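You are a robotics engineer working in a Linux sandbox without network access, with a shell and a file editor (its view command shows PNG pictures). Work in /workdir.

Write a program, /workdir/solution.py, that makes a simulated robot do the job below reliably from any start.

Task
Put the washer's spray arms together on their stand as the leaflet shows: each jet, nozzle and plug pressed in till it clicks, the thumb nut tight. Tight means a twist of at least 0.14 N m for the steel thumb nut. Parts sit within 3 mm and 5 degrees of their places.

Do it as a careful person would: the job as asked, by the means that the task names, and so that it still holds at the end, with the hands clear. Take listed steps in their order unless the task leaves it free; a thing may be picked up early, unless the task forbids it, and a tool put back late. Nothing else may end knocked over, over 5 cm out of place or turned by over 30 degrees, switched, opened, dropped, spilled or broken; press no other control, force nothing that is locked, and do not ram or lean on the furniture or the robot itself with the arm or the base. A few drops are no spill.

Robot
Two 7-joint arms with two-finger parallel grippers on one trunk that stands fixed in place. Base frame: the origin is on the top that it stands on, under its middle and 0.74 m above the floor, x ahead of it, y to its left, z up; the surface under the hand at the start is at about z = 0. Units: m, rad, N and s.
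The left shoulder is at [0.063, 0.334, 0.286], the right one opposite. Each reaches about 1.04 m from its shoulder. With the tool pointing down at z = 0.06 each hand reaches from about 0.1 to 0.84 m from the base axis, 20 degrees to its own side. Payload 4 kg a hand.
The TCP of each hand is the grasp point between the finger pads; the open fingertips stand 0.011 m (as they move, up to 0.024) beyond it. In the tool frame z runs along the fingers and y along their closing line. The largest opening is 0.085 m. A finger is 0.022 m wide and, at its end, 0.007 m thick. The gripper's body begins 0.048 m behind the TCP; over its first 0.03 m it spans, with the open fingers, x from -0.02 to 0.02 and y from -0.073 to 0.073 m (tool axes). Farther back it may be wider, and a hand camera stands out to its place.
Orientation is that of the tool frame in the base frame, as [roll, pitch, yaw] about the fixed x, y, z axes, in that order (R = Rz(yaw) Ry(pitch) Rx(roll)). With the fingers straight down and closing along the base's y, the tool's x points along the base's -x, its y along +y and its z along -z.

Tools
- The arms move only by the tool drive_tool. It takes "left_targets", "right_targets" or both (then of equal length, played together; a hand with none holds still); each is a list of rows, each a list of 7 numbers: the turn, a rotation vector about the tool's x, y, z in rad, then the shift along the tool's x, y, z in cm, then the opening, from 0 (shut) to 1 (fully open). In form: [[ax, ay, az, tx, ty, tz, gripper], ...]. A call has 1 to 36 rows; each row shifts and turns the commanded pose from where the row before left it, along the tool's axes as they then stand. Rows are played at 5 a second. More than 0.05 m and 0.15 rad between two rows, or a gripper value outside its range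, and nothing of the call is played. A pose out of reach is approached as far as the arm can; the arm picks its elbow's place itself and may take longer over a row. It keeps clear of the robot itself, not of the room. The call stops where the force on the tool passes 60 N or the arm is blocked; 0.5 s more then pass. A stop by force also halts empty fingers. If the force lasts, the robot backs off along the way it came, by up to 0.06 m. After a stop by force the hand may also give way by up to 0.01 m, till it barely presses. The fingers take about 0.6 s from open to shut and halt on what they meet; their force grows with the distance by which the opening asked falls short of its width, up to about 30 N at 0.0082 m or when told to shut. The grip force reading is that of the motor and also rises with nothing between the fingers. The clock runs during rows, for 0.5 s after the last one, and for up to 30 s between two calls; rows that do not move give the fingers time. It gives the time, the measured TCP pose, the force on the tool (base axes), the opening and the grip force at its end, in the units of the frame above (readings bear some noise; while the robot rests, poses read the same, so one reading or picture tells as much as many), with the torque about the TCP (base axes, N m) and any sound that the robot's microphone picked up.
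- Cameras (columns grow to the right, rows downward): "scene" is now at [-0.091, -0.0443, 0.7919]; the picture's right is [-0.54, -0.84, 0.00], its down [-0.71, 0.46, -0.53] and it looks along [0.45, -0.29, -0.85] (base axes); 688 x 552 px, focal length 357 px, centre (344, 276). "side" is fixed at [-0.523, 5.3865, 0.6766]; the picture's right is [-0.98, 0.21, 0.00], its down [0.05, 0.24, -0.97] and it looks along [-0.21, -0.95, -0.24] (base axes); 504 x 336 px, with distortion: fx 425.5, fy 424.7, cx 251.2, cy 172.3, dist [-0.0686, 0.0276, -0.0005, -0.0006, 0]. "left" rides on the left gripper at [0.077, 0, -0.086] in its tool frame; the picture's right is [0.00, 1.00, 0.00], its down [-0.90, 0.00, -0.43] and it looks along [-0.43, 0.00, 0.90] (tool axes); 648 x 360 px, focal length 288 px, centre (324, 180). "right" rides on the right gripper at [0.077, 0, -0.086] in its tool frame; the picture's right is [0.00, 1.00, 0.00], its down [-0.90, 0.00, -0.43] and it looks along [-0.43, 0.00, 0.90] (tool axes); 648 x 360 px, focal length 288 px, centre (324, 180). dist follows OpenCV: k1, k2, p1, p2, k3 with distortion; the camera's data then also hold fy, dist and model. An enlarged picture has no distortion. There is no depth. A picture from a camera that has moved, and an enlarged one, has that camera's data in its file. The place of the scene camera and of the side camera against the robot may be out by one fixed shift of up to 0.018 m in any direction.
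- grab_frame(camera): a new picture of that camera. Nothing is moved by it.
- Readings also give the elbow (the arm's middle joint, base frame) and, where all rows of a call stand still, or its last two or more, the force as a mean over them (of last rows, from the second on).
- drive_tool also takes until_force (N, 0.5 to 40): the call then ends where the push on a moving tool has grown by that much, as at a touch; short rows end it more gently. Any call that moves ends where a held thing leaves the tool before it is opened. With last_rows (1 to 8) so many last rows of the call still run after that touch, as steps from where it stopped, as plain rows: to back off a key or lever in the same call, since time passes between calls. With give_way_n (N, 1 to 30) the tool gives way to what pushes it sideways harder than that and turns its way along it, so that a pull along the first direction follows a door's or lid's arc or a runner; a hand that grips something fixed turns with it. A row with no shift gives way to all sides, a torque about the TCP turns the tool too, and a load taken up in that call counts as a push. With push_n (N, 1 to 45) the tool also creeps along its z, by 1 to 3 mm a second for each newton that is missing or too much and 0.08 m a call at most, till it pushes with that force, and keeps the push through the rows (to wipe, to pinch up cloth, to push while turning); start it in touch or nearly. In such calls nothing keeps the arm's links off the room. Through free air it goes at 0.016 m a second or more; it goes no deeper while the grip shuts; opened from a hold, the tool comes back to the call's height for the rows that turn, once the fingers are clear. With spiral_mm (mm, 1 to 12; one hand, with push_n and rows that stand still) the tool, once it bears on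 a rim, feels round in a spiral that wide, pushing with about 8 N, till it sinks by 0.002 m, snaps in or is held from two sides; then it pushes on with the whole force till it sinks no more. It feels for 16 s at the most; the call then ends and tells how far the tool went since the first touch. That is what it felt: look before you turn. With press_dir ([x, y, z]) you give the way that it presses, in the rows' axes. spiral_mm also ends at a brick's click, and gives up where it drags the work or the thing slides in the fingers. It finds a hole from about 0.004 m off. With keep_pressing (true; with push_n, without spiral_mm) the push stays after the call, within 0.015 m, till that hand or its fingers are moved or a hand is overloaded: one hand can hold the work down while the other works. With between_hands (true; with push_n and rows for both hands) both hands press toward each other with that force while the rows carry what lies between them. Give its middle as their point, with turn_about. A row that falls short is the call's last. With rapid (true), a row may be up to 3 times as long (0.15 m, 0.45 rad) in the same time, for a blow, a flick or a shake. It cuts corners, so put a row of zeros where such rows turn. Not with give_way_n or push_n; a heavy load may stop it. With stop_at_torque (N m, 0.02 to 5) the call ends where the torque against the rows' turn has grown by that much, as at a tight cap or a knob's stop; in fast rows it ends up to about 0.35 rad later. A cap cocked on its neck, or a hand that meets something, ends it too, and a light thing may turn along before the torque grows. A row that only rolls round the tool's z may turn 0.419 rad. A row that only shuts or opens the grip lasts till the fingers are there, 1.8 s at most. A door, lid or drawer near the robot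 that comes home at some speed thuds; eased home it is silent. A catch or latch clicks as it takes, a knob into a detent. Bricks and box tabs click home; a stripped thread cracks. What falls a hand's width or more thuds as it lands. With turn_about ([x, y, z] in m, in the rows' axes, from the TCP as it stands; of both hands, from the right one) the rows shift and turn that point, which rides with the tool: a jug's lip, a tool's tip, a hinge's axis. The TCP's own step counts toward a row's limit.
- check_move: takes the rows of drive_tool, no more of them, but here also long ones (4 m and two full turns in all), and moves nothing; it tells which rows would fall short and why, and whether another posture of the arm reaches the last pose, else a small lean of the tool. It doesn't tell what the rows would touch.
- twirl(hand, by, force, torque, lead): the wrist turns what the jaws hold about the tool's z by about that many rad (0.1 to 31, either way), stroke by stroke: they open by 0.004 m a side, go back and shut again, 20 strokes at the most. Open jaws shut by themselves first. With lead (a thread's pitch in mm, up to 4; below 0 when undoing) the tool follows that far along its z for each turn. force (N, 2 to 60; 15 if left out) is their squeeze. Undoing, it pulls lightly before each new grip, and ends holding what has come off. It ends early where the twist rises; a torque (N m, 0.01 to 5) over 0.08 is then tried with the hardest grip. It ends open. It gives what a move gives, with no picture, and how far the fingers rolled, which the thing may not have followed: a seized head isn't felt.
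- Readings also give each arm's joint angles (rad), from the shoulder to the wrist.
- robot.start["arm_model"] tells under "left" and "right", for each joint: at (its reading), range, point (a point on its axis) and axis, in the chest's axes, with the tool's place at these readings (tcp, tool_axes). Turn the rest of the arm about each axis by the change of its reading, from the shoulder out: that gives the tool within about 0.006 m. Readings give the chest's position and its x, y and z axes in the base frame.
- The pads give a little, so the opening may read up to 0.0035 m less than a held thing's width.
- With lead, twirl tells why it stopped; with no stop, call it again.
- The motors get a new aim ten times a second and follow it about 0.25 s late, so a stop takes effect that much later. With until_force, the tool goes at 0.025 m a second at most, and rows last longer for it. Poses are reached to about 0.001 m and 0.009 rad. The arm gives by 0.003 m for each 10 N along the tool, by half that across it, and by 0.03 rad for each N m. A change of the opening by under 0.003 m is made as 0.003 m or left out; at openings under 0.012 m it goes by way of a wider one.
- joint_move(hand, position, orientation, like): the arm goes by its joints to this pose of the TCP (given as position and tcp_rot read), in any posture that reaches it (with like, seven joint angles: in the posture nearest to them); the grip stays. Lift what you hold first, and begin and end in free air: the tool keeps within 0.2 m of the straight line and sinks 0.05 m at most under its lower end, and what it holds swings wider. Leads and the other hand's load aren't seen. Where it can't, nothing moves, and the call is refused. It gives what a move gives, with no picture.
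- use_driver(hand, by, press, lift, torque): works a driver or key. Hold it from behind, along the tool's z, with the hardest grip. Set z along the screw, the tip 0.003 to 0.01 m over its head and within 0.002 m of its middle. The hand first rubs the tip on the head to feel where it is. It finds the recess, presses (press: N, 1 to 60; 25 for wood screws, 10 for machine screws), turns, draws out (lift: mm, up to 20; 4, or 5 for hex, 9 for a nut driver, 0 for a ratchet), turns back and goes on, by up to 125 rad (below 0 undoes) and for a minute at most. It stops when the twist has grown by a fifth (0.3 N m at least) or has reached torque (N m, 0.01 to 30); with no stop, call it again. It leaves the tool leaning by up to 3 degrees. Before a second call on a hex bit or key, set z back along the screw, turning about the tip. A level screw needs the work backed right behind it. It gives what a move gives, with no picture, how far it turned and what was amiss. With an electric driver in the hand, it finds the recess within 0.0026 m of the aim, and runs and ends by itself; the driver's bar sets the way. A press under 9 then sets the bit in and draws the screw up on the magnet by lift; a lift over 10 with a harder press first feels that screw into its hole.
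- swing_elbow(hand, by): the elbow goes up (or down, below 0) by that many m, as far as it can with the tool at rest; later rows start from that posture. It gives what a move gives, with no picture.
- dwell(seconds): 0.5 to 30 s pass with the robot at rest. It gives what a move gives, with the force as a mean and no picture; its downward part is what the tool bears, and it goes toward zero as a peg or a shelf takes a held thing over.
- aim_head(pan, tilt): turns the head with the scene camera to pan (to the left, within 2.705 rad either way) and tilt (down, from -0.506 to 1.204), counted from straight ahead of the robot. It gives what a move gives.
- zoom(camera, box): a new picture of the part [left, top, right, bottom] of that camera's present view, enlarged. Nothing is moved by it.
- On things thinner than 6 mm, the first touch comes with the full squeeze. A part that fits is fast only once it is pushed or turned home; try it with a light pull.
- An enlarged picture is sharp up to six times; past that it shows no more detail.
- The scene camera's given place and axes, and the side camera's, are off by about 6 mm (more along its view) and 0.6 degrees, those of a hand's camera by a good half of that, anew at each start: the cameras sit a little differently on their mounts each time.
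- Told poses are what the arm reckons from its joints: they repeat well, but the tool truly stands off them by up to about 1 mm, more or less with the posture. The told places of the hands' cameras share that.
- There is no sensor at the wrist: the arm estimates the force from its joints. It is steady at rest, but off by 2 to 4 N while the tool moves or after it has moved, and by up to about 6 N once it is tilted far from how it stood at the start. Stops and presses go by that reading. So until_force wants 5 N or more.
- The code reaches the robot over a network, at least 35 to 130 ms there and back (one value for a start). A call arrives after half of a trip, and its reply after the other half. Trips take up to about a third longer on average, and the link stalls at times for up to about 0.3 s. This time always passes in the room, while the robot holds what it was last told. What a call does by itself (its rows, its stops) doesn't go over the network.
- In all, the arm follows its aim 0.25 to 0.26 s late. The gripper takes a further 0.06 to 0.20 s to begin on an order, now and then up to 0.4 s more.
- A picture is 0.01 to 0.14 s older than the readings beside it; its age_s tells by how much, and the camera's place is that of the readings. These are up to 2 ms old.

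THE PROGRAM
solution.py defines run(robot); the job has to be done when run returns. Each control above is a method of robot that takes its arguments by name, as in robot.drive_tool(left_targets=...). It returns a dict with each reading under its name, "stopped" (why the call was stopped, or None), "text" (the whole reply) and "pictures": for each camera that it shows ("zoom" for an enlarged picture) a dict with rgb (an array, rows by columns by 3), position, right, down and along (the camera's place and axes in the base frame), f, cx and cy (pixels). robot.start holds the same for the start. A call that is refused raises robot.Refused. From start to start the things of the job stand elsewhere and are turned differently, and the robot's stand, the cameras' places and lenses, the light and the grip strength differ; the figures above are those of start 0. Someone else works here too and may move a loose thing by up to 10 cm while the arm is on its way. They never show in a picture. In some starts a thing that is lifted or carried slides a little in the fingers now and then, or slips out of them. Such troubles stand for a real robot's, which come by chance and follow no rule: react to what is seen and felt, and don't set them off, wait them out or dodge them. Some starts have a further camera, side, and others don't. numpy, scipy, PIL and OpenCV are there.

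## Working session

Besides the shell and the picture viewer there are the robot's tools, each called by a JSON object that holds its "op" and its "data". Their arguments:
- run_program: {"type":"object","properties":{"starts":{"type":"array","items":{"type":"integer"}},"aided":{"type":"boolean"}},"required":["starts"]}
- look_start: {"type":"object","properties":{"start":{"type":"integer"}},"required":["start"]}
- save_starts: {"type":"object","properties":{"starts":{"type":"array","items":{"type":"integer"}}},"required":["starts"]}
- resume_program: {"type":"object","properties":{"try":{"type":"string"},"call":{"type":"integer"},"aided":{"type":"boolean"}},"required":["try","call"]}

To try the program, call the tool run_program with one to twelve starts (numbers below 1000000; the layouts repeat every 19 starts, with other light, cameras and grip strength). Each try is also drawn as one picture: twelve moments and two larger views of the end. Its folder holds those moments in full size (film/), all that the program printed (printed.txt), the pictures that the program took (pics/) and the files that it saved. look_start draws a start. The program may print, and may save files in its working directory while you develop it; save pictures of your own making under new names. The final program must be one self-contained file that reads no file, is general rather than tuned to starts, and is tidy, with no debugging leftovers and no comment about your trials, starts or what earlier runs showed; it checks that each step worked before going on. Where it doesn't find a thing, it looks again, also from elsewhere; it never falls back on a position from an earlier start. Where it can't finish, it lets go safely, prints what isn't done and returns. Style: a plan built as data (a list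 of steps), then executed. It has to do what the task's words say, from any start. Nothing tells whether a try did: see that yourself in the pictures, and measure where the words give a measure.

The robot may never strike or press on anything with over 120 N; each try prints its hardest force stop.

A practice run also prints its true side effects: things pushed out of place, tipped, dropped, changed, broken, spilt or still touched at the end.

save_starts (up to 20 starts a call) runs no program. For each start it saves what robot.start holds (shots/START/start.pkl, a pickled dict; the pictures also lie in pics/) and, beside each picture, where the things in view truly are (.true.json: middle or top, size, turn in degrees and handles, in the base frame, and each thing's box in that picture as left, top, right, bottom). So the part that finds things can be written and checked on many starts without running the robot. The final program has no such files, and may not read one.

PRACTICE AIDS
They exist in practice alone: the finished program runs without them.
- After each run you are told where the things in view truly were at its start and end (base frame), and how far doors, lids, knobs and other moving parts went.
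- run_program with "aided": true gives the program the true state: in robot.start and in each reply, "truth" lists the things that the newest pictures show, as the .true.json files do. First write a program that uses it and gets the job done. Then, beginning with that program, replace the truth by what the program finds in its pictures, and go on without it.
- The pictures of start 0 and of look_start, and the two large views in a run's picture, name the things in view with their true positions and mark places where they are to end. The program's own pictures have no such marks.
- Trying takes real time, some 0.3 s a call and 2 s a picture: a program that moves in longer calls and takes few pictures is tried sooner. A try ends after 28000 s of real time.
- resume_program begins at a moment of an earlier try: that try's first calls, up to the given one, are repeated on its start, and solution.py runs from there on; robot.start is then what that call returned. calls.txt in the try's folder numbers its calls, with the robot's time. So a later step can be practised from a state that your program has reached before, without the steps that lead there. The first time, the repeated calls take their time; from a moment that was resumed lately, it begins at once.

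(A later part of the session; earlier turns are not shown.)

```bash
cd /workdir && cat src/50_parts* src/52_bench* src/54_detect*
```

```text
# ---------------------------------------------------------------- the stand and the parts (sizes in mm)

PLATE_TOP, FLANGE_TOP, SPINDLE_TOP = 0.006, 0.024, 0.1175
SADDLE_HALF = 0.00565
PLATE_HALF = np.array([0.104, 0.134])
HOLE_RADII = (4.65, 3.7)
SADDLES = ((106.0, 24.8, 33.7, 43.6, 0.0), (82.8, 18.7, 79.4, 88.8, math.pi / 2))


def box(low, high):
    return block(Pose(), np.array(low) / 1000, np.array(high) / 1000)


def saddle(distance, half_width, seat, top, yaw):
    """A fork that holds a spray arm, across the y axis and then turned by `yaw`."""
    ear = [(half_width, top - 2), (half_width - 2, top), (half_width - 3.7, top), (half_width - 5.7, top - 2),
           (half_width - 5.7, seat)]
    shape = prism([(-half_width, 6), (half_width, 6), *ear, *[(-x, y) for x, y in ear[::-1]]], -5.65, 5.65, 0.003)
    shape.solids = [box((-half_width, 6, -5.65), (half_width, seat, 5.65))] + [
        box((side * half_width, seat, -5.65), (side * (half_width - 5.7), top, 5.65)) for side in (1, -1)]
    return shape.at(flat_pose(0, 0, yaw) * Pose((0.0, distance / 1000, 0.0), turn((math.pi / 2, 0.0, 0.0))))


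def stand_shape():
    shape = prism(rounded(208, 267.5, 1, 1), 0, 6, 0.005)
    shape.solids = [box((-104, -134, 0), (104, 134, 6))]
    shape += lathe([(24, 6), (24, 10), (20, 10), (20, 24), (7, 24), (7, 102), (4, 106), (4, 116.5), (3, 117.5),
                    (0, 117.5)], 0.002)
    for *sizes, yaw in SADDLES:
        shape += saddle(*sizes, yaw) + saddle(*sizes, yaw + math.pi)
    return shape


def leaflet_shape():
    """The lines along the leaflet's foot, from the middle of it; it leans back toward x."""
    shape = line((0, -210, 0), (0, 210, 0), 0.008)
    for y, low in ((-210, 0), (0, 8), (210, 0)):
        shape += line((0, y, low), (0, y, 45), 0.008)
    shape.solids = [box((0, -214, 0), (30, 214, 297)), box((-6, -220, 45), (36, 220, 303))]
    shape = shape.at(Pose((0.0, 0.0, 0.006), about_y(math.radians(30.3))))
    shape.solids += [box((0, -214, 0), (60, 214, 6)), box((60, -214, 0), (199, 214, 100)),
                     box((110, -220, 100), (199, 220, 196))]
    return shape


def pad_shape(opening):
    """The edges of the finger pads that the hand's own camera sees."""
    inner, tip = 500 * opening + 3.6 * opening, 1000 * fingertip(opening)
    base, shape = tip - 37.5, Shape()
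    for side in (1, -1):
        for (x0, y0, z0), (x1, y1, z1) in (
                ((11, 6.65, base + 1), (11, 6.65, tip - 8)), ((11, 1.55, base + 1), (11, 1.55, tip - 5)),
                ((11, 2, base), (11, 6, base)), ((9.4, 1, tip - 1), (9.4, 6, tip - 1)),
                ((-11, 0, base + 3), (-11, 0, tip - 7)), ((-6, 0, tip), (6, 0, tip)),
                ((10, 1.55, base), (-10, 1.55, base))):
            shape += line((x0, side * (inner + y0), z0), (x1, side * (inner + y1), z1), 0.0007)
    return shape


class Kind:
    """A sort of part. Its form is a washer or a bar, with the origin under its middle, or a peg, with the origin
    in its shoulder, the head up and the stem down."""

    def __init__(self, name, form, colour, shape, radius, height, **sizes):
        self.name, self.form, self.colour, self.shape = name, form, colour, shape
        self.radius, self.height = radius / 1000, height / 1000
        self.stem = sizes.get("stem", 0.0) / 1000
        self.half_length = sizes.get("half_length", radius) / 1000
        self.barrel = sizes.get("barrel", height) / 1000
        self.holes = [side * x / 1000 for x in sizes.get("holes", ()) for side in (1, -1)]
        self.points = np.vstack([surface(solid, 0.008) for solid in shape.solids])


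def washer(name, colour, radius, height, hole, outer_chamfer, inner_chamfer, hub=0.0):
    """A ring; a narrower hub under it does not show from above."""
    shape = lathe([(hole, hub), (radius - outer_chamfer, hub), (radius, hub + outer_chamfer),
                   (radius, height - outer_chamfer), (radius - outer_chamfer, height), (hole + inner_chamfer, height),
                   (hole, height - inner_chamfer), (hole, hub)], 0.0015)
    shape.solids = [drum(Pose(), radius / 1000, 0.0, (height - inner_chamfer) / 1000)]
    return Kind(name, "washer", colour, shape, radius, height)


def bar(name, colour, length, width, height, corner, holes, hole_radius, hub):
    shape = prism(rounded(length, width, corner), 0, height, 0.004) + hub
    shape.solids.append(box((1 - length / 2, -width / 2, 0), (length / 2 - 1, width / 2, height)))
    for x in holes:
        shape += bore(x, 0, height, hole_radius) + bore(-x, 0, height, hole_radius)
    return Kind(name, "bar", colour, shape, width / 2, height, half_length=length / 2, holes=holes)


def peg(name, colour, radius, barrel, crown, height, stem_radius, stem):
    shape = lathe([(0, -stem), (stem_radius - 1.3, -stem), (stem_radius, 1.9 - stem), (stem_radius, 0), (radius, 0),
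                   (radius, barrel), (crown, height), (0, height)], 0.0007)
    return Kind(name, "peg", colour, shape, radius, height, stem=stem, barrel=barrel)


STAND, LEAFLET = stand_shape(), leaflet_shape()
RING = washer("bearing ring", "green", 18, 10, 7.5, 0.7, 1.1)
SLEEVE = washer("spacer sleeve", "black", 12.9, 22, 7.5, 0.5, 1.0)
BUSH = washer("brass bush", "yellow", 13.95, 8, 7.5, 0.5, 1.0)
NUT = washer("thumb nut", "steel", 14.95, 16, 4.35, 0.75, 0.45, hub=5.3)
WASH_ARM = bar("wash arm", "steel", 340, 35.9, 18, 12, (154, 122, 90, 55), HOLE_RADII[0], lathe(
    [(16.3, 18), (16.3, 23.4), (15.7, 24), (8.7, 24), (7.7, 23), (7.7, 20)], 0.002))
RINSE_ARM = bar("rinse arm", "grey", 250, 24, 16, 8, (106, 58), HOLE_RADII[1], bore(0, 0, 16, 7.3))
PLUG = peg("black end plug", "black", 8.8, 12.5, 7.3, 14.05, 4.4, 10)
ORANGE_JET = peg("orange jet", "orange", 8.42, 11.1, 5.4, 15.1, 4.4, 10)
BLUE_JET = peg("blue jet", "blue", 8.42, 11.1, 5.4, 15.1, 4.4, 10)
NOZZLE = peg("red nozzle", "red", 6.88, 10.5, 4.0, 13.95, 3.4, 9)
KINDS = (WASH_ARM, RINSE_ARM, RING, SLEEVE, BUSH, NUT, PLUG, ORANGE_JET, BLUE_JET, NOZZLE)


class Thing:
    """A part at a pose, and how well the pictures bore that out."""

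    def __init__(self, kind, pose, merit=1.0):
        self.kind, self.pose, self.merit = kind, pose, merit

    @property
    def middle(self):
        return self.pose.out((0.0, 0.0, self.kind.height / 2))

    @property
    def axis(self):
        return self.pose.R[:, 2]

    @property
    def points(self):
        return self.pose.out(self.kind.points)

    @property
    def foot(self):
        return self.points[:, 2].min()

    @property
    def is_lying(self):
        return abs(self.axis[2]) < 0.9

    def solids(self, margin=0.0):
        return moved(self.kind.shape.solids, self.pose, margin)

    def sinks_into(self, solids):
        return Solids(solids).clearance(np.vstack([self.points, self.middle])) < -0.003

    def overlaps(self, other):
        return self.sinks_into(other.solids()) or other.sinks_into(self.solids())


def solids_of(things, margin=0.0):
    return [solid for thing in things for solid in thing.solids(margin)]


def resting(kind, middle, axis, level):
    """The pose of a part that rests at a level with its middle over a point; its axis is level, up or down."""
    height = kind.radius if abs(axis[2]) < 0.7 else kind.height / 2
    return axis_pose(np.array([middle[0], middle[1], level + height]) - np.array(axis) * kind.height / 2, axis)
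# ---------------------------------------------------------------- what is known of the bench

WORK_AREA = np.array([(-0.45, -0.62), (0.4, 0.64)])
BOARD_TOP = 0.014


class Bench:
    """The stand; the leaflet and the work place, given in the stand's frame; and the parts, loose or fitted."""

    def __init__(self, stand, leaflet):
        self.stand, self.leaflet = stand, leaflet
        self.boards, self.loose, self.fitted = [], [], []
        self.chart = Chart(stand.p[:2] + WORK_AREA[0], stand.p[:2] + WORK_AREA[1], 0.003)
        self.wood = np.zeros(self.chart.shape, bool)

    def holds(self, points, border=0.0):
        local = self.stand.into(points)[..., :2]
        return np.all((local > WORK_AREA[0] + border) & (local < WORK_AREA[1] - border), axis=-1)

    def furniture(self):
        """The skirting, the walls, the next work place, the robot's mast and the leaflet."""
        stand = self.stand
        solids = [block(stand, (0.41, -1.0, 0.0), (0.6, 2.0, 0.1), 0.005),
                  block(stand, (0.42, -1.0, 0.0), (0.6, 2.0, 1.5), 0.008),
                  block(stand, (-1.0, -0.8, 0.0), (0.6, -0.635, 1.5), 0.015),
                  block(stand, (0.1, 0.68, 0.0), (0.41, 1.6, 0.27), 0.015),
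                  block(stand, (-0.45, 0.68, 0.0), (0.1, 1.6, 0.06), 0.015),
                  drum(Pose(), 0.051, 0.0, 0.09, 0.003),
                  block(Pose(), (-0.16, -0.028, 0.085), (0.079, 0.028, 0.111), 0.004),
                  block(Pose(), (-0.12, -0.02, 0.1), (0.02, 0.02, 0.6), 0.02),
                  block(Pose(), (-0.12, -0.045, 0.6), (0.045, 0.045, 0.9), 0.015)]
        return solids + moved(LEAFLET.solids, stand * self.leaflet, 0.002)

    def solids(self):
        plate, *uprights = moved(STAND.solids, self.stand)
        return (self.furniture() + self.boards + [plate] + moved(uprights, Pose(), 0.001)
                + solids_of(self.loose, 0.001) + solids_of(self.fitted))

    def shelves(self):
        """The level faces that a part may lie on, as boxes, the highest first."""
        boxes = moved(STAND.solids[:1], self.stand) + self.boards
        boxes += [thing.solids()[-1] for thing in self.loose + self.fitted if thing.kind.form == "bar"]
        return sorted(boxes, key=lambda shelf: -shelf.pose.p[2] - shelf.half[2])

    def levels_along(self, view, pixel, height):
        """Each level on which a thing may rest that shows at a pixel with a point `height` over its foot,
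        with that point."""
        found = []
        for shelf in self.shelves():
            level = shelf.pose.p[2] + shelf.half[2]
            point = view.on_plane(pixel, level + height)
            if level + height < view.eye.p[2] and np.all(np.abs(shelf.pose.into(point)[:2]) < shelf.half[:2]):
                found.append((level, point))
                if level < 0.03:
                    return found
        return found + [(0.0, view.on_plane(pixel, height))]

    def level_under(self, thing):
        for shelf in self.shelves():
            level = shelf.pose.p[2] + shelf.half[2]
            if level < thing.middle[2] and np.all(np.abs(shelf.pose.into(thing.middle)[:2]) < shelf.half[:2]):
                return level
        return 0.0

    def note_boards(self, view, is_wood, is_clear):
        """Add a view's wooden pixels to the chart, and box in each wooden patch."""
        points = np.concatenate([self.chart.points(0.002), self.chart.points(BOARD_TOP)])
        seen, wood = (np.minimum(*np.split(view.sample(np.float32(mask), view.pixels(points), cv2.BORDER_CONSTANT), 2))
                      for mask in (is_clear, is_wood))
        is_steep = unit(view.eye.p - self.chart.points(0.0))[..., 2] > 0.65
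        self.wood = np.where(is_steep & (seen > 0.99), wood > 0.3, self.wood)
        patches = ndimage.binary_opening(ndimage.binary_closing(self.wood), iterations=2)
        labels, count = ndimage.label(patches)
        self.boards = []
        for label in range(1, count + 1):
            cells = np.argwhere(labels == label)
            if len(cells) * self.chart.cell ** 2 > 0.0015:
                (x, y), sides, angle = cv2.minAreaRect(self.chart.place(cells, 0.0)[:, :2].astype(np.float32))
                half = np.array(sides) / 2 + self.chart.cell / 2
                frame = flat_pose(x, y, math.radians(angle))
                self.boards.append(block(frame, (*-half, 0.0), (*half, BOARD_TOP), 0.001))

    def note(self, thing):
        """Take in a sighting: of things that claim the same room, a bar stays, or else the better seen one."""
        def rank(one):
            return one.kind.form == "bar", one.merit

        rivals = [known for known in self.loose
                  if known.kind is thing.kind and thing.kind.form == "bar" or known.overlaps(thing)]
        if all(rank(thing) > rank(rival) for rival in rivals):
            self.loose = [known for known in self.loose if known not in rivals] + [thing]

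    @contextlib.contextmanager
    def without(self, thing):
        loose = self.loose
        self.loose = [other for other in loose if other is not thing]
        try:
            yield
        finally:
            self.loose = loose

    def of_kind(self, kind):
        return [thing for thing in self.loose if thing.kind is kind]
# ---------------------------------------------------------------- finding things in pictures

HUES = {"red": (-60, -12), "orange": (-16, 17), "yellow": (5, 50), "green": (75, 145), "blue": (160, 215)}
NEW_MERIT, KNOWN_MERIT = 0.47, 0.33


def plate_places(view):
    """The likeliest places of the stand's grey-blue plate in a view from high above, with their scores."""
    chart = Chart((0.1, -0.9), (0.8, 0.9), 0.004)
    pixels = view.pixels(chart.points(PLATE_TOP))
    colours, inside = view.sample(view.log, pixels), view.holds(pixels)
    if not inside.any():
        return []
    bright, warm, _ = shades(colours - np.median(colours[inside], 0))
    plate = np.clip((-warm - 0.06) / 0.1, 0, 1) * (bright < 0.05) * (bright > -1.0) * (warm > -0.6) * inside
    beyond = (np.abs(np.stack(np.indices((91, 91)), -1) - 45) * chart.cell - PLATE_HALF).max(-1)
    within, around = beyond < 0, (beyond > 0.004) & (beyond < 0.03)
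    kernel = within / within.sum() - around / around.sum()
    scores = cv2.filter2D(plate.astype(np.float32), -1, kernel.astype(np.float32), borderType=cv2.BORDER_CONSTANT)
    return [(score, chart.place(cell[::-1], 0.0)) for score, cell in peaks(scores, 30, 0.2)[:2]]


def find_bench(view):
    """The bench round the stand and the leaflet that a view from high above shows, or None."""
    for _, place in plate_places(view):
        starts = scan(STAND, [flat_pose(*place[:2], a) for a in (-0.06, 0, 0.06)], [view], (0.03, 0.03, 0), 0.003, count=3)
        stand = best_fit(STAND, starts, [view], freedom((0.01, 0.01, 0.006), (0.008, 0.008, 0.02)), reaches=(4, 3, 2))
        poses = [stand.pose * flat_pose(0.19, 0, a) for a in np.linspace(-0.2, 0.2, 9)]
        starts = scan(LEAFLET, poses, [view], (0.08, 0.12, 0), 0.005, count=5)
        leaflet = best_fit(LEAFLET, starts, [view], freedom((0.01, 0.01, 0.002), (0.005, 0.01, 0.04)), reaches=(4, 3, 2))
        if min(stand.support, leaflet.support) > 0.45 and min(stand.seen, leaflet.seen) > 0.4:
            behind = stand.pose.inverse() * leaflet.pose
            return Bench(flat_pose(*stand.pose.p[:2], stand.pose.yaw), flat_pose(*behind.p[:2], behind.yaw))
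    return None


def camera_mount(pictures):
    """Where a hand's camera truly sits, from pictures of the finger pads, each with its opening."""
    sights = [(pad_shape(opening), View(picture, CAMERA_MOUNT)) for picture, opening in pictures]
    starts = scan(sights[0][0], [Pose()], [sights[0][1]], (0.012, 0.012, 0.012), 0.0015, count=3)
    fits = [fit(sights, Pose(), freedom([0.005] * 3, [0.007] * 3), None, start, (12, 8, 4, 3, 2)) for start in starts]
    best = max(fits, key=lambda result: result.support)
    return best.pose.inverse() * CAMERA_MOUNT, best.support


def peaks(image, radius, least):
    """The local maxima of an image over `least`, highest first, as (value, (column, row))."""
    is_top = (image >= ndimage.maximum_filter(image, 2 * round(radius) + 1)) & (image > least)
    labels, count = ndimage.label(is_top)
    found = [(float(image[round(v), round(u)]), np.array([u, v]))
             for v, u in ndimage.center_of_mass(is_top, labels, range(1, count + 1))]
    return sorted(found, key=lambda entry: -entry[0])


class Survey:
    """One view of the bench, read for the parts that lie in it."""

    def __init__(self, view, bench):
        self.view, self.bench, self.masks = view, bench, {}
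        self.fixed = moved(STAND.solids[1:], bench.stand) + solids_of(bench.fitted)
        self.known = self.fixed + bench.furniture() + view.screen.members
        ground = view.on_plane(np.stack(np.indices((view.height, view.width))[::-1], -1), 0.0)
        bars = solids_of(thing for thing in bench.fitted if thing.kind.form == "bar")
        hidden = view.cover(solids_of(thing for thing in bench.fitted if thing.kind.form != "bar")
                            + bench.furniture() + view.screen.members) | view.cover(self.fixed) & ~view.cover(bars)
        self.is_clear = bench.holds(ground) & ~ndimage.binary_dilation(hidden, iterations=2)
        self.scale = 1 / view.pixel_size(ground[view.height // 2, view.width // 2])
        table = self.is_clear & ~view.cover(bench.shelves())
        self.table_share = table.mean()
        white = np.median(view.log[table if self.table_share > 0.05 else np.ones_like(table)], 0)
        self.bright, warm, green = shades(view.log - white)
        self.hue, self.strength = np.degrees(np.arctan2(1.15 * green, warm)), np.hypot(1.15 * green, warm)

    def darkness(self, size):
        """By how much each pixel is darker than what lies round it within `size`."""
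        across = 2 * round(size * self.scale / 2) + 1
        return cv2.morphologyEx(self.bright, cv2.MORPH_BLACKHAT, np.ones((across, across), np.uint8))

    def hue_between(self, low, high):
        return (self.hue - low) % 360 < high - low

    def mask(self, colour):
        if colour not in self.masks:
            self.masks[colour] = self.pixels_of(colour)
        return self.masks[colour]

    def pixels_of(self, colour):
        if colour == "black":
            return (self.strength < 0.45) & ((self.darkness(0.06) > 0.55) | (self.bright < -1.2))
        if colour == "wood":
            return (self.strength > 0.2) & (self.strength < 0.8) & self.hue_between(5, 55) & (self.bright > -0.95)
        return (self.strength > 0.45) & self.hue_between(*HUES[colour])

    def blobs(self, colour, size):
        """The pixels round which a colour gathers."""
        share = cv2.GaussianBlur((self.mask(colour) & self.is_clear).astype(np.float32), (0, 0), size * self.scale)
        return [pixel for _, pixel in peaks(share, 1.6 * size * self.scale, 0.3)[:10]]

    def holes(self):
        """The pixels of small dark spots."""
        dark = cv2.GaussianBlur(self.darkness(0.02) * (self.strength < 0.9), (0, 0), 0.002 * self.scale)
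        return [pixel for _, pixel in peaks(dark * self.is_clear, 0.008 * self.scale, 0.25)[:60]]

    def colour_match(self, thing):
        """How well a thing's outline is filled by its colour, and no more than that, from 0 to 1."""
        if thing.kind.colour in ("steel", "grey"):
            body = self.view.cover(thing.solids()) & self.is_clear
            return float(np.mean(self.strength[body] < 0.33)) if body.any() else 0.0
        body, mask = self.view.cover(thing.solids()), self.mask(thing.kind.colour)
        outside = ndimage.distance_transform_edt(~body) / self.scale
        inside, around = body & self.is_clear, (outside > 0.002) & (outside < 0.006) & self.is_clear
        if not inside.any() or not around.any():
            return 0.0
        return min(1.0, mask[inside].mean() / (0.85 if thing.kind.form == "peg" else 0.7)) * (1 - mask[around].mean())

    def judge(self, kind, starts):
        """The thing of this kind that fits best from one of these poses, with its merit."""
        result = best_fit(kind.shape, starts, [self.view], lying_freedom(kind), Solids(self.known), (4, 3, 2))
        thing = Thing(kind, result.pose)
        thing.merit = result.support * self.colour_match(thing) * min(1.0, result.seen / (0.55 if kind.form == "bar" else 0.8))
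        return thing

    def small_part(self, kind, pixel, height):
        """The best reading of a blob as a washer or peg: upright, on its head or on its side."""
        tried = []
        for level, point in self.bench.levels_along(self.view, pixel, height):
            postures = [[UP] if kind.form == "washer" else [-UP]]
            if kind.form == "peg" or kind is SLEEVE:
                postures.append([heading(a) for a in np.arange(24 if kind.form == "peg" else 12) * math.pi / 12])
            for axes in postures:
                poses = [resting(kind, point, axis, level) for axis in axes]
                reach = 0.6 * kind.radius
                tried.append(self.judge(kind, scan(kind.shape, poses, [self.view], (reach, reach, 0), 0.0012, count=2)))
        return max(tried, key=lambda thing: thing.merit)

    def bar(self, kind, holes):
        """The bar whose row of holes lies best on the dark spots, or None."""
        spots = np.array([self.view.on_plane(pixel, kind.height) for pixel in holes]).reshape(-1, 3)
        places, found = np.array(kind.holes + [0.0]), []
        for a, b in itertools.combinations(spots, 2):
            gap = np.linalg.norm(b - a)
            for first in places[np.abs(places[None] - places[:, None] - gap).min(1) < 0.003] if gap > 0.025 else ():
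                row = a + (places - first)[:, None] * (b - a) / gap
                misses = np.linalg.norm(row[:, None] - spots, axis=2).min(1)
                if np.sum(misses < 0.004) >= 3:
                    pose = flat_pose(*row[-1, :2], math.atan2(b[1] - a[1], b[0] - a[0]))
                    found.append((np.maximum(1 - misses / 0.008, 0).sum(), pose))
        starts = []
        for _, pose in sorted(found, key=lambda entry: -entry[0]):
            if len(starts) < 4 and all(np.linalg.norm(pose.p - start.p) > 0.01 for start in starts):
                starts.append(pose)
        return max((self.judge(kind, [start]) for start in starts), key=lambda thing: thing.merit, default=None)

    def sightings(self, kind, holes):
        if kind.form == "bar":
            return [thing for thing in [self.bar(kind, holes)] if thing]
        if kind is NUT:
            bars = [thing for thing in self.bench.loose + self.bench.fitted if thing.kind.form == "bar"]
            drilled = self.view.cover(self.bench.boards + solids_of(bars))
            return [self.small_part(kind, pixel, kind.height) for pixel in holes
                    if not drilled[round(pixel[1]), round(pixel[0])]]
        size = (0.55 if kind.form == "peg" else 0.75) * kind.radius
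        return [self.small_part(kind, pixel, kind.height / 2) for pixel in self.blobs(kind.colour, size)]

    def is_in_view(self, thing):
        others = Solids(self.known + solids_of(known for known in self.bench.loose if known is not thing))
        share = visible_edges(thing.kind.shape, thing.pose, self.view, others)[-1]
        return share > (0.6 if thing.kind.form == "bar" else 0.85)

    def take_in(self, focus=None):
        """Note the boards and the parts, in place of the focus and of all that should be in view."""
        bench, holes = self.bench, self.holes()
        if self.table_share > 0.3:
            bench.note_boards(self.view, self.mask("wood"), self.is_clear)
        for kind in KINDS:
            expected = [thing for thing in bench.of_kind(kind) if thing is focus or self.is_in_view(thing)]
            bench.loose = [thing for thing in bench.loose if thing not in expected]
            found = [thing for thing in self.sightings(kind, holes) if thing.merit > NEW_MERIT]
            again = [self.judge(kind, [thing.pose.raised(bench.level_under(thing) - thing.foot)]) for thing in expected]
            for thing in found + [thing for thing in again if thing.merit > KNOWN_MERIT]:
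                if bench.holds(thing.middle) and not thing.sinks_into(self.fixed):
                    bench.note(thing)


def lying_freedom(kind):
    """How far the pose of a part that rests on the bench may be off a first guess."""
    return freedom((0.004, 0.004, 0.0006), (0.004, 0.004, {"washer": 0.03, "bar": 0.03, "peg": 0.2}[kind.form]))
```

```bash
cd /workdir && cat src/62_grasps* src/70_scout* 
```

```text
# ---------------------------------------------------------------- ways of holding a part

YAWS = np.arange(24) * math.pi / 12
FINGER_GAP = 0.0012
LEANS = (0.0, 0.27, -0.27, 0.52, -0.52, 0.66, -0.68, 0.8, 1.0)
FINE_LEANS = np.linspace(-0.75, 1.2, 27)

# `lie` is the part's pose once the fingers have closed and drawn it straight.
Grasp = namedtuple("Grasp", "cost pose width lie")


def pinch(point, floor, yaw, lean, width, by_front=False):
    """The tool's pose with the pads' lowest corner at the height `floor`, and their middle (or their front edge)
    level with a point."""
    height, slope = point[2] - floor, max(math.tan(abs(lean)), 1e-6)
    back, front = -height * slope, min(height / slope, 2 * PAD_HALF_WIDTH / math.cos(lean) - height * slope)
    side, axes = math.copysign(1, lean), tool_axes(yaw, lean)
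    corner = point - height * UP - side * (front if by_front else (back + front) / 2) * heading(yaw)
    return Pose(corner - axes @ (-side * PAD_HALF_WIDTH, 0.0, fingertip(width)), axes)


def bar_grasps(thing, level):
    """Grasps across a spray arm, near its middle; the high ones clear the stand's plate."""
    kind, width = thing.kind, 2 * thing.kind.radius
    offsets = (0.0, 0.01, -0.01, 0.02, -0.02, 0.03, -0.03) + (0.05, -0.05, 0.08, -0.08) * (kind is RINSE_ARM)
    for yaw, offset, lean, (high, floor) in itertools.product(
            (thing.pose.yaw, thing.pose.yaw + math.pi), offsets, (0.0, 0.2, -0.2, 0.4, -0.4, 0.6),
            ((0.0, 0.002), (1.0, PLATE_TOP + 0.002))):
        point = (*thing.pose.p[:2], level + 0.65 * kind.height + high * 0.002) + offset * heading(yaw)
        cost = (45 if kind is WASH_ARM else 20) * abs(offset) + 1.2 * abs(lean) + high
        yield Grasp(cost, pinch(point, level + floor, yaw, lean, width), width, thing.pose)


def upright_grasps(thing, level, leans):
    kind, width = thing.kind, 2 * thing.kind.radius
    floor = level + max(0.0015, kind.height - 0.012)
    point = np.array([*thing.middle[:2], (floor + 2 * (level + kind.height)) / 3])
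    for yaw, lean in itertools.product(YAWS, leans):
        yield Grasp(abs(lean), pinch(point, floor, yaw, lean, width), width, thing.pose)


def axis_point(thing, level, z):
    """A point on the axis of a thing that lies on its side."""
    return np.array([*thing.pose.out((0.0, 0.0, z))[:2], level + thing.kind.radius])


def lying_grasps(thing, level, leans):
    """Grasps across the barrel, also a little askew, and from end to end."""
    kind, width, floor = thing.kind, 2 * thing.kind.radius, level + FINGER_GAP
    stemward, centre = math.atan2(-thing.axis[1], -thing.axis[0]), Pose(axis_point(thing, level, kind.barrel / 2))
    for side, skew, lean in itertools.product((0.0, math.pi), (0.0, 0.2, -0.2, 0.38, -0.38), leans):
        pose = pinch(centre.p, floor, stemward + side + skew, lean, width)
        lie = centre * flat_pose(0, 0, skew) * centre.inverse() * thing.pose
        yield Grasp(0.8 * abs(lean) + 3 * abs(skew), pose, width, lie)
    length = kind.height + kind.stem
    for side, lean in itertools.product((math.pi / 2, -math.pi / 2), leans) if abs(thing.axis[2]) < 0.2 else ():
        pose = pinch(axis_point(thing, level, kind.height - length / 2), floor, stemward + side, lean, length)
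        yield Grasp(0.7 + 0.8 * abs(lean), pose, length, thing.pose)


def corner_grasps(thing, level, leans):
    """Grasps of a lying thing from corner to corner."""
    stemward = math.atan2(-thing.axis[1], -thing.axis[0])
    for side, skew in itertools.product((math.pi / 2, -math.pi / 2), (0.26, -0.26, 0.52, -0.52, 0.79, -0.79)):
        yaw = stemward + side + skew
        reach = thing.points @ heading(yaw + math.pi / 2)
        middle, width = thing.points[[reach.argmin(), reach.argmax()]].mean(0), np.ptp(reach) - 0.001
        for lean in leans:
            pose = pinch(np.array([*middle[:2], level + thing.kind.radius]), level + FINGER_GAP, yaw, lean, width)
            yield Grasp(1.2 + 0.8 * abs(lean), pose, width, thing.pose)


def head_grasps(thing, level):
    """Grasps of a lying peg from behind its head, which leave the stem standing out."""
    kind, width, stemward = thing.kind, 2 * thing.kind.radius, math.atan2(-thing.axis[1], -thing.axis[0])
    for cost, lean in ((0.0, 0.9), (0.25, 1.02), (0.5, 0.78)):
        overhang = (2 * PAD_HALF_WIDTH * math.sin(lean) + FINGER_GAP - kind.radius) / math.tan(lean)
        front = axis_point(thing, level, float(np.clip(overhang + 0.0065 - kind.stem, 0.0042, 0.0056)))
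        pose = pinch(front, level + FINGER_GAP, stemward, lean, width, by_front=True)
        yield Grasp(cost, pose, width, thing.pose)


def fitting_grasps(thing, level):
    """The grasps after which a part can be fitted."""
    if thing.kind.form == "bar":
        return bar_grasps(thing, level)
    if thing.kind.form == "peg":
        return head_grasps(thing, level) if abs(thing.axis[2]) < 0.2 else ()
    return () if thing.is_lying else upright_grasps(thing, level, (0.0,) if thing.kind is NUT else LEANS)


def all_grasps(thing, level):
    if thing.kind.form == "bar":
        return bar_grasps(thing, level)
    if thing.is_lying:
        return itertools.chain(lying_grasps(thing, level, LEANS), fitting_grasps(thing, level))
    return upright_grasps(thing, level, LEANS)


def tight_grasps(thing, level):
    """Grasps for a small thing in a tight spot: in finer steps, and also with the edge of the pads."""
    sources = (lying_grasps, corner_grasps) if thing.is_lying else (upright_grasps,)
    for grasp in itertools.chain(*(source(thing, level, FINE_LEANS) for source in sources)):
        yaw, lean = yaw_and_lean(grasp.pose)
        for shift in (0.0, 0.004, -0.004, 0.0075, -0.0075) if abs(lean) < 0.35 else (0.0,):
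            yield Grasp(grasp.cost + 100 * abs(shift), grasp.pose.shifted(shift * heading(yaw)), grasp.width, grasp.lie)


def finger_foot(pose, width):
    """The height of the pads' lowest corner."""
    return min(pose.out((x, y, fingertip(width)))[2] for x in (-PAD_HALF_WIDTH, PAD_HALF_WIDTH)
               for y in (-width / 2, width / 2))


def placing(held, width, goal, level):
    """The tool's pose that brings a held part to a goal, or as close over it as keeps the fingers above a level;
    and by how much that falls short."""
    pose = goal * held.pose.inverse()
    short = max(0.0, level + 0.0009 - finger_foot(pose, width))
    return pose.raised(short), short


def swivelled(held, width, pitch, roll=0.0):
    """A held part after it has turned between the pads: about their closing line, and to one side."""
    pads = Pose((0.0, 0.0, fingertip(width) - 0.008))
    aside = turn(roll * unit(cross(held.axis, (0.0, 1.0, 0.0))))
    return Thing(held.kind, pads * Pose(R=about_y(pitch) @ aside) * pads.inverse() * held.pose)


def rolled(held, pose):
    """A lying part's pose, rolled about its axis so that the fingers that hold it point down as far as they can;
    for one that is held by its ends, also with the fingers leaning."""
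    fingers, down = held.pose.R[2], -pose.R[2]
    upright = math.atan2(down[1], down[0]) - math.atan2(fingers[1], fingers[0])
    leans = (0.0, 0.3, -0.3, 0.6, -0.6) if abs(held.axis[1]) > 0.7 else (0.0,)
    return [pose * flat_pose(0, 0, upright + lean) for lean in leans]
# ---------------------------------------------------------------- looking round

SURVEY_BOXES = ((0, 0, 396, 220), (252, 0, 648, 220))


class Scout:
    """Takes the hands' cameras over the bench, and notes what they show."""

    def __init__(self, bench, arms):
        self.bench, self.arms = bench, arms
        self.leaflet_merit = 0.1

    def outlooks(self, arms, points, height, twist):
        """Poses in which a camera looks down from a height, each with its arm and the points that it would show."""
        pitch = height / 3.6
        targets = np.unique(np.round(points[:, :2] / pitch), axis=0) * pitch
        fixed = self.bench.furniture() + [arm.foot for arm in self.arms]
        for arm in arms:
            for_hand, for_links = arm.obstacles(arm.other.resting_body())
            for target, yaw in itertools.product(targets, twist + np.arange(8) * math.pi / 4):
                axes = tool_axes(yaw, 0.27)
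                pose = Pose((*(target - 0.06 * height * heading(yaw)[:2]), height) - axes @ CAMERA_MOUNT.p, axes)
                if arm.ease(pose, for_links) > 0.3 and hand_gap(pose, arm.opening, for_hand) > 0.02:
                    eye, (u, v) = pose.out(CAMERA_MOUNT.p), arm.frame_pixels(pose, points).T
                    shown = (np.abs(u - FRAME[0] / 2) < 260) & (v > 22) & (v < 198)
                    if shown.any():
                        shown[shown] = ~Solids(fixed + arm.link_solids(pose)).hide(eye, points[shown], 0.012)
                        yield arm, pose, shown

    def views_of(self, points, height, twist=0.0, least=0.008, arms=None):
        """Go from outlook to outlook, the most telling first, till the points are seen; yields the views of each."""
        outlooks, unseen = list(self.outlooks(arms or self.arms, points, height, twist)), np.ones(len(points), bool)

        def worth(outlook):
            arm, pose, shown = outlook
            distance, angle = arm.pose.apart(pose)
            return np.sum(shown & unseen) / (1 + 0.4 * distance + 0.08 * angle + 0.3 * (not arm.other.is_parked))

        while outlooks:
            outlooks.sort(key=worth)
            arm, pose, shown = outlooks.pop()
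            if np.sum(shown & unseen) <= least * len(points):
                return
            arm.take_turn()
            if not arm.travel(pose):
                outlooks = [o for o in outlooks if o[0] is not arm or not o[1].is_near(pose, 0.15, 0.4)]
                continue
            if not arm.is_calibrated and not arm.held:
                arm.calibrate()
            if arm.is_calibrated:
                unseen &= ~shown
                yield [arm.look(box) for box in SURVEY_BOXES]

    def area(self, low=WORK_AREA[0], high=WORK_AREA[1], cell=0.04):
        """Points spread over a part of the work place, but for those under the furniture."""
        points = self.bench.stand.out(Chart(np.add(low, cell / 2), high, cell).points(0.01).reshape(-1, 3))
        solids = Solids(self.bench.furniture() + [arm.foot for arm in self.arms])
        return points[(solids.distances(points).min(0) > 0) & self.bench.holds(points)]

    def place_stand(self):
        """Measure the stand with a hand's camera. Tells whether that worked."""
        bench = self.bench
        for twist in (0.0, 0.4):
            for views in self.views_of(self.area(-PLATE_HALF, PLATE_HALF), 0.43, twist):
                starts = scan(STAND, [bench.stand], views, (0.036, 0.036, 0), 0.003, count=3)
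                stand = best_fit(STAND, starts, views, freedom((0.01, 0.01, 0.0002), (0.0003, 0.0003, 0.03)))
                if stand.support > 0.3 and stand.seen > 0.6:
                    bench.stand = flat_pose(*stand.pose.p[:2], stand.pose.yaw)
                    return True
        return False

    def place_leaflet(self, views):
        """Measure the leaflet again, if these views show it better than any before."""
        bench = self.bench
        result = best_fit(LEAFLET, [bench.stand * bench.leaflet], views,
                          freedom((0.005, 0.005, 0.0003), (0.001, 0.002, 0.015)), reaches=(10, 6, 4, 3, 2))
        if result.support > 0.65 and result.support * result.seen > self.leaflet_merit:
            behind, self.leaflet_merit = bench.stand.inverse() * result.pose, result.support * result.seen
            bench.leaflet = flat_pose(*behind.p[:2], behind.yaw)

    def take_in(self, views, focus=None):
        for view in views:
            Survey(view, self.bench).take_in(focus)

    def survey(self, wanted):
        """Look over the work place; its rim only if parts are still missing."""
        for low, high in ((WORK_AREA[0] + 0.09, WORK_AREA[1] - 0.11), WORK_AREA):
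            for views in self.views_of(self.area(low, high), 0.45, least=0.025):
                self.place_leaflet(views)
                self.take_in(views)
            if all(len(self.bench.of_kind(kind)) >= wanted.count(kind) for kind in wanted):
                return

    def calibrate(self):
        """See to it that the camera of each arm is calibrated, over the bench."""
        for arm in self.arms:
            if not arm.is_calibrated:
                self.take_in(next(self.views_of(self.area(), 0.36, arms=[arm]), []))

    def search(self, kind, count=1, near=None):
        """Look round a place, or else everywhere, from other sides and closer by, till so many loose parts of a kind
        are known."""
        rounds = [(self.area(), 0.42, 0.4), (self.area(cell=0.03), 0.28, 0.0), (self.area(cell=0.03), 0.33, 0.4)]
        if near is not None:
            middle = self.bench.stand.into(near)[:2]
            rounds = [(self.area(middle - 0.14, middle + 0.14, 0.02), 0.36, 0.0)]
        for points, height, twist in rounds:
            for views in self.views_of(points, height, twist):
                self.take_in(views)
                if len(self.bench.of_kind(kind)) >= count:
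                    return
```

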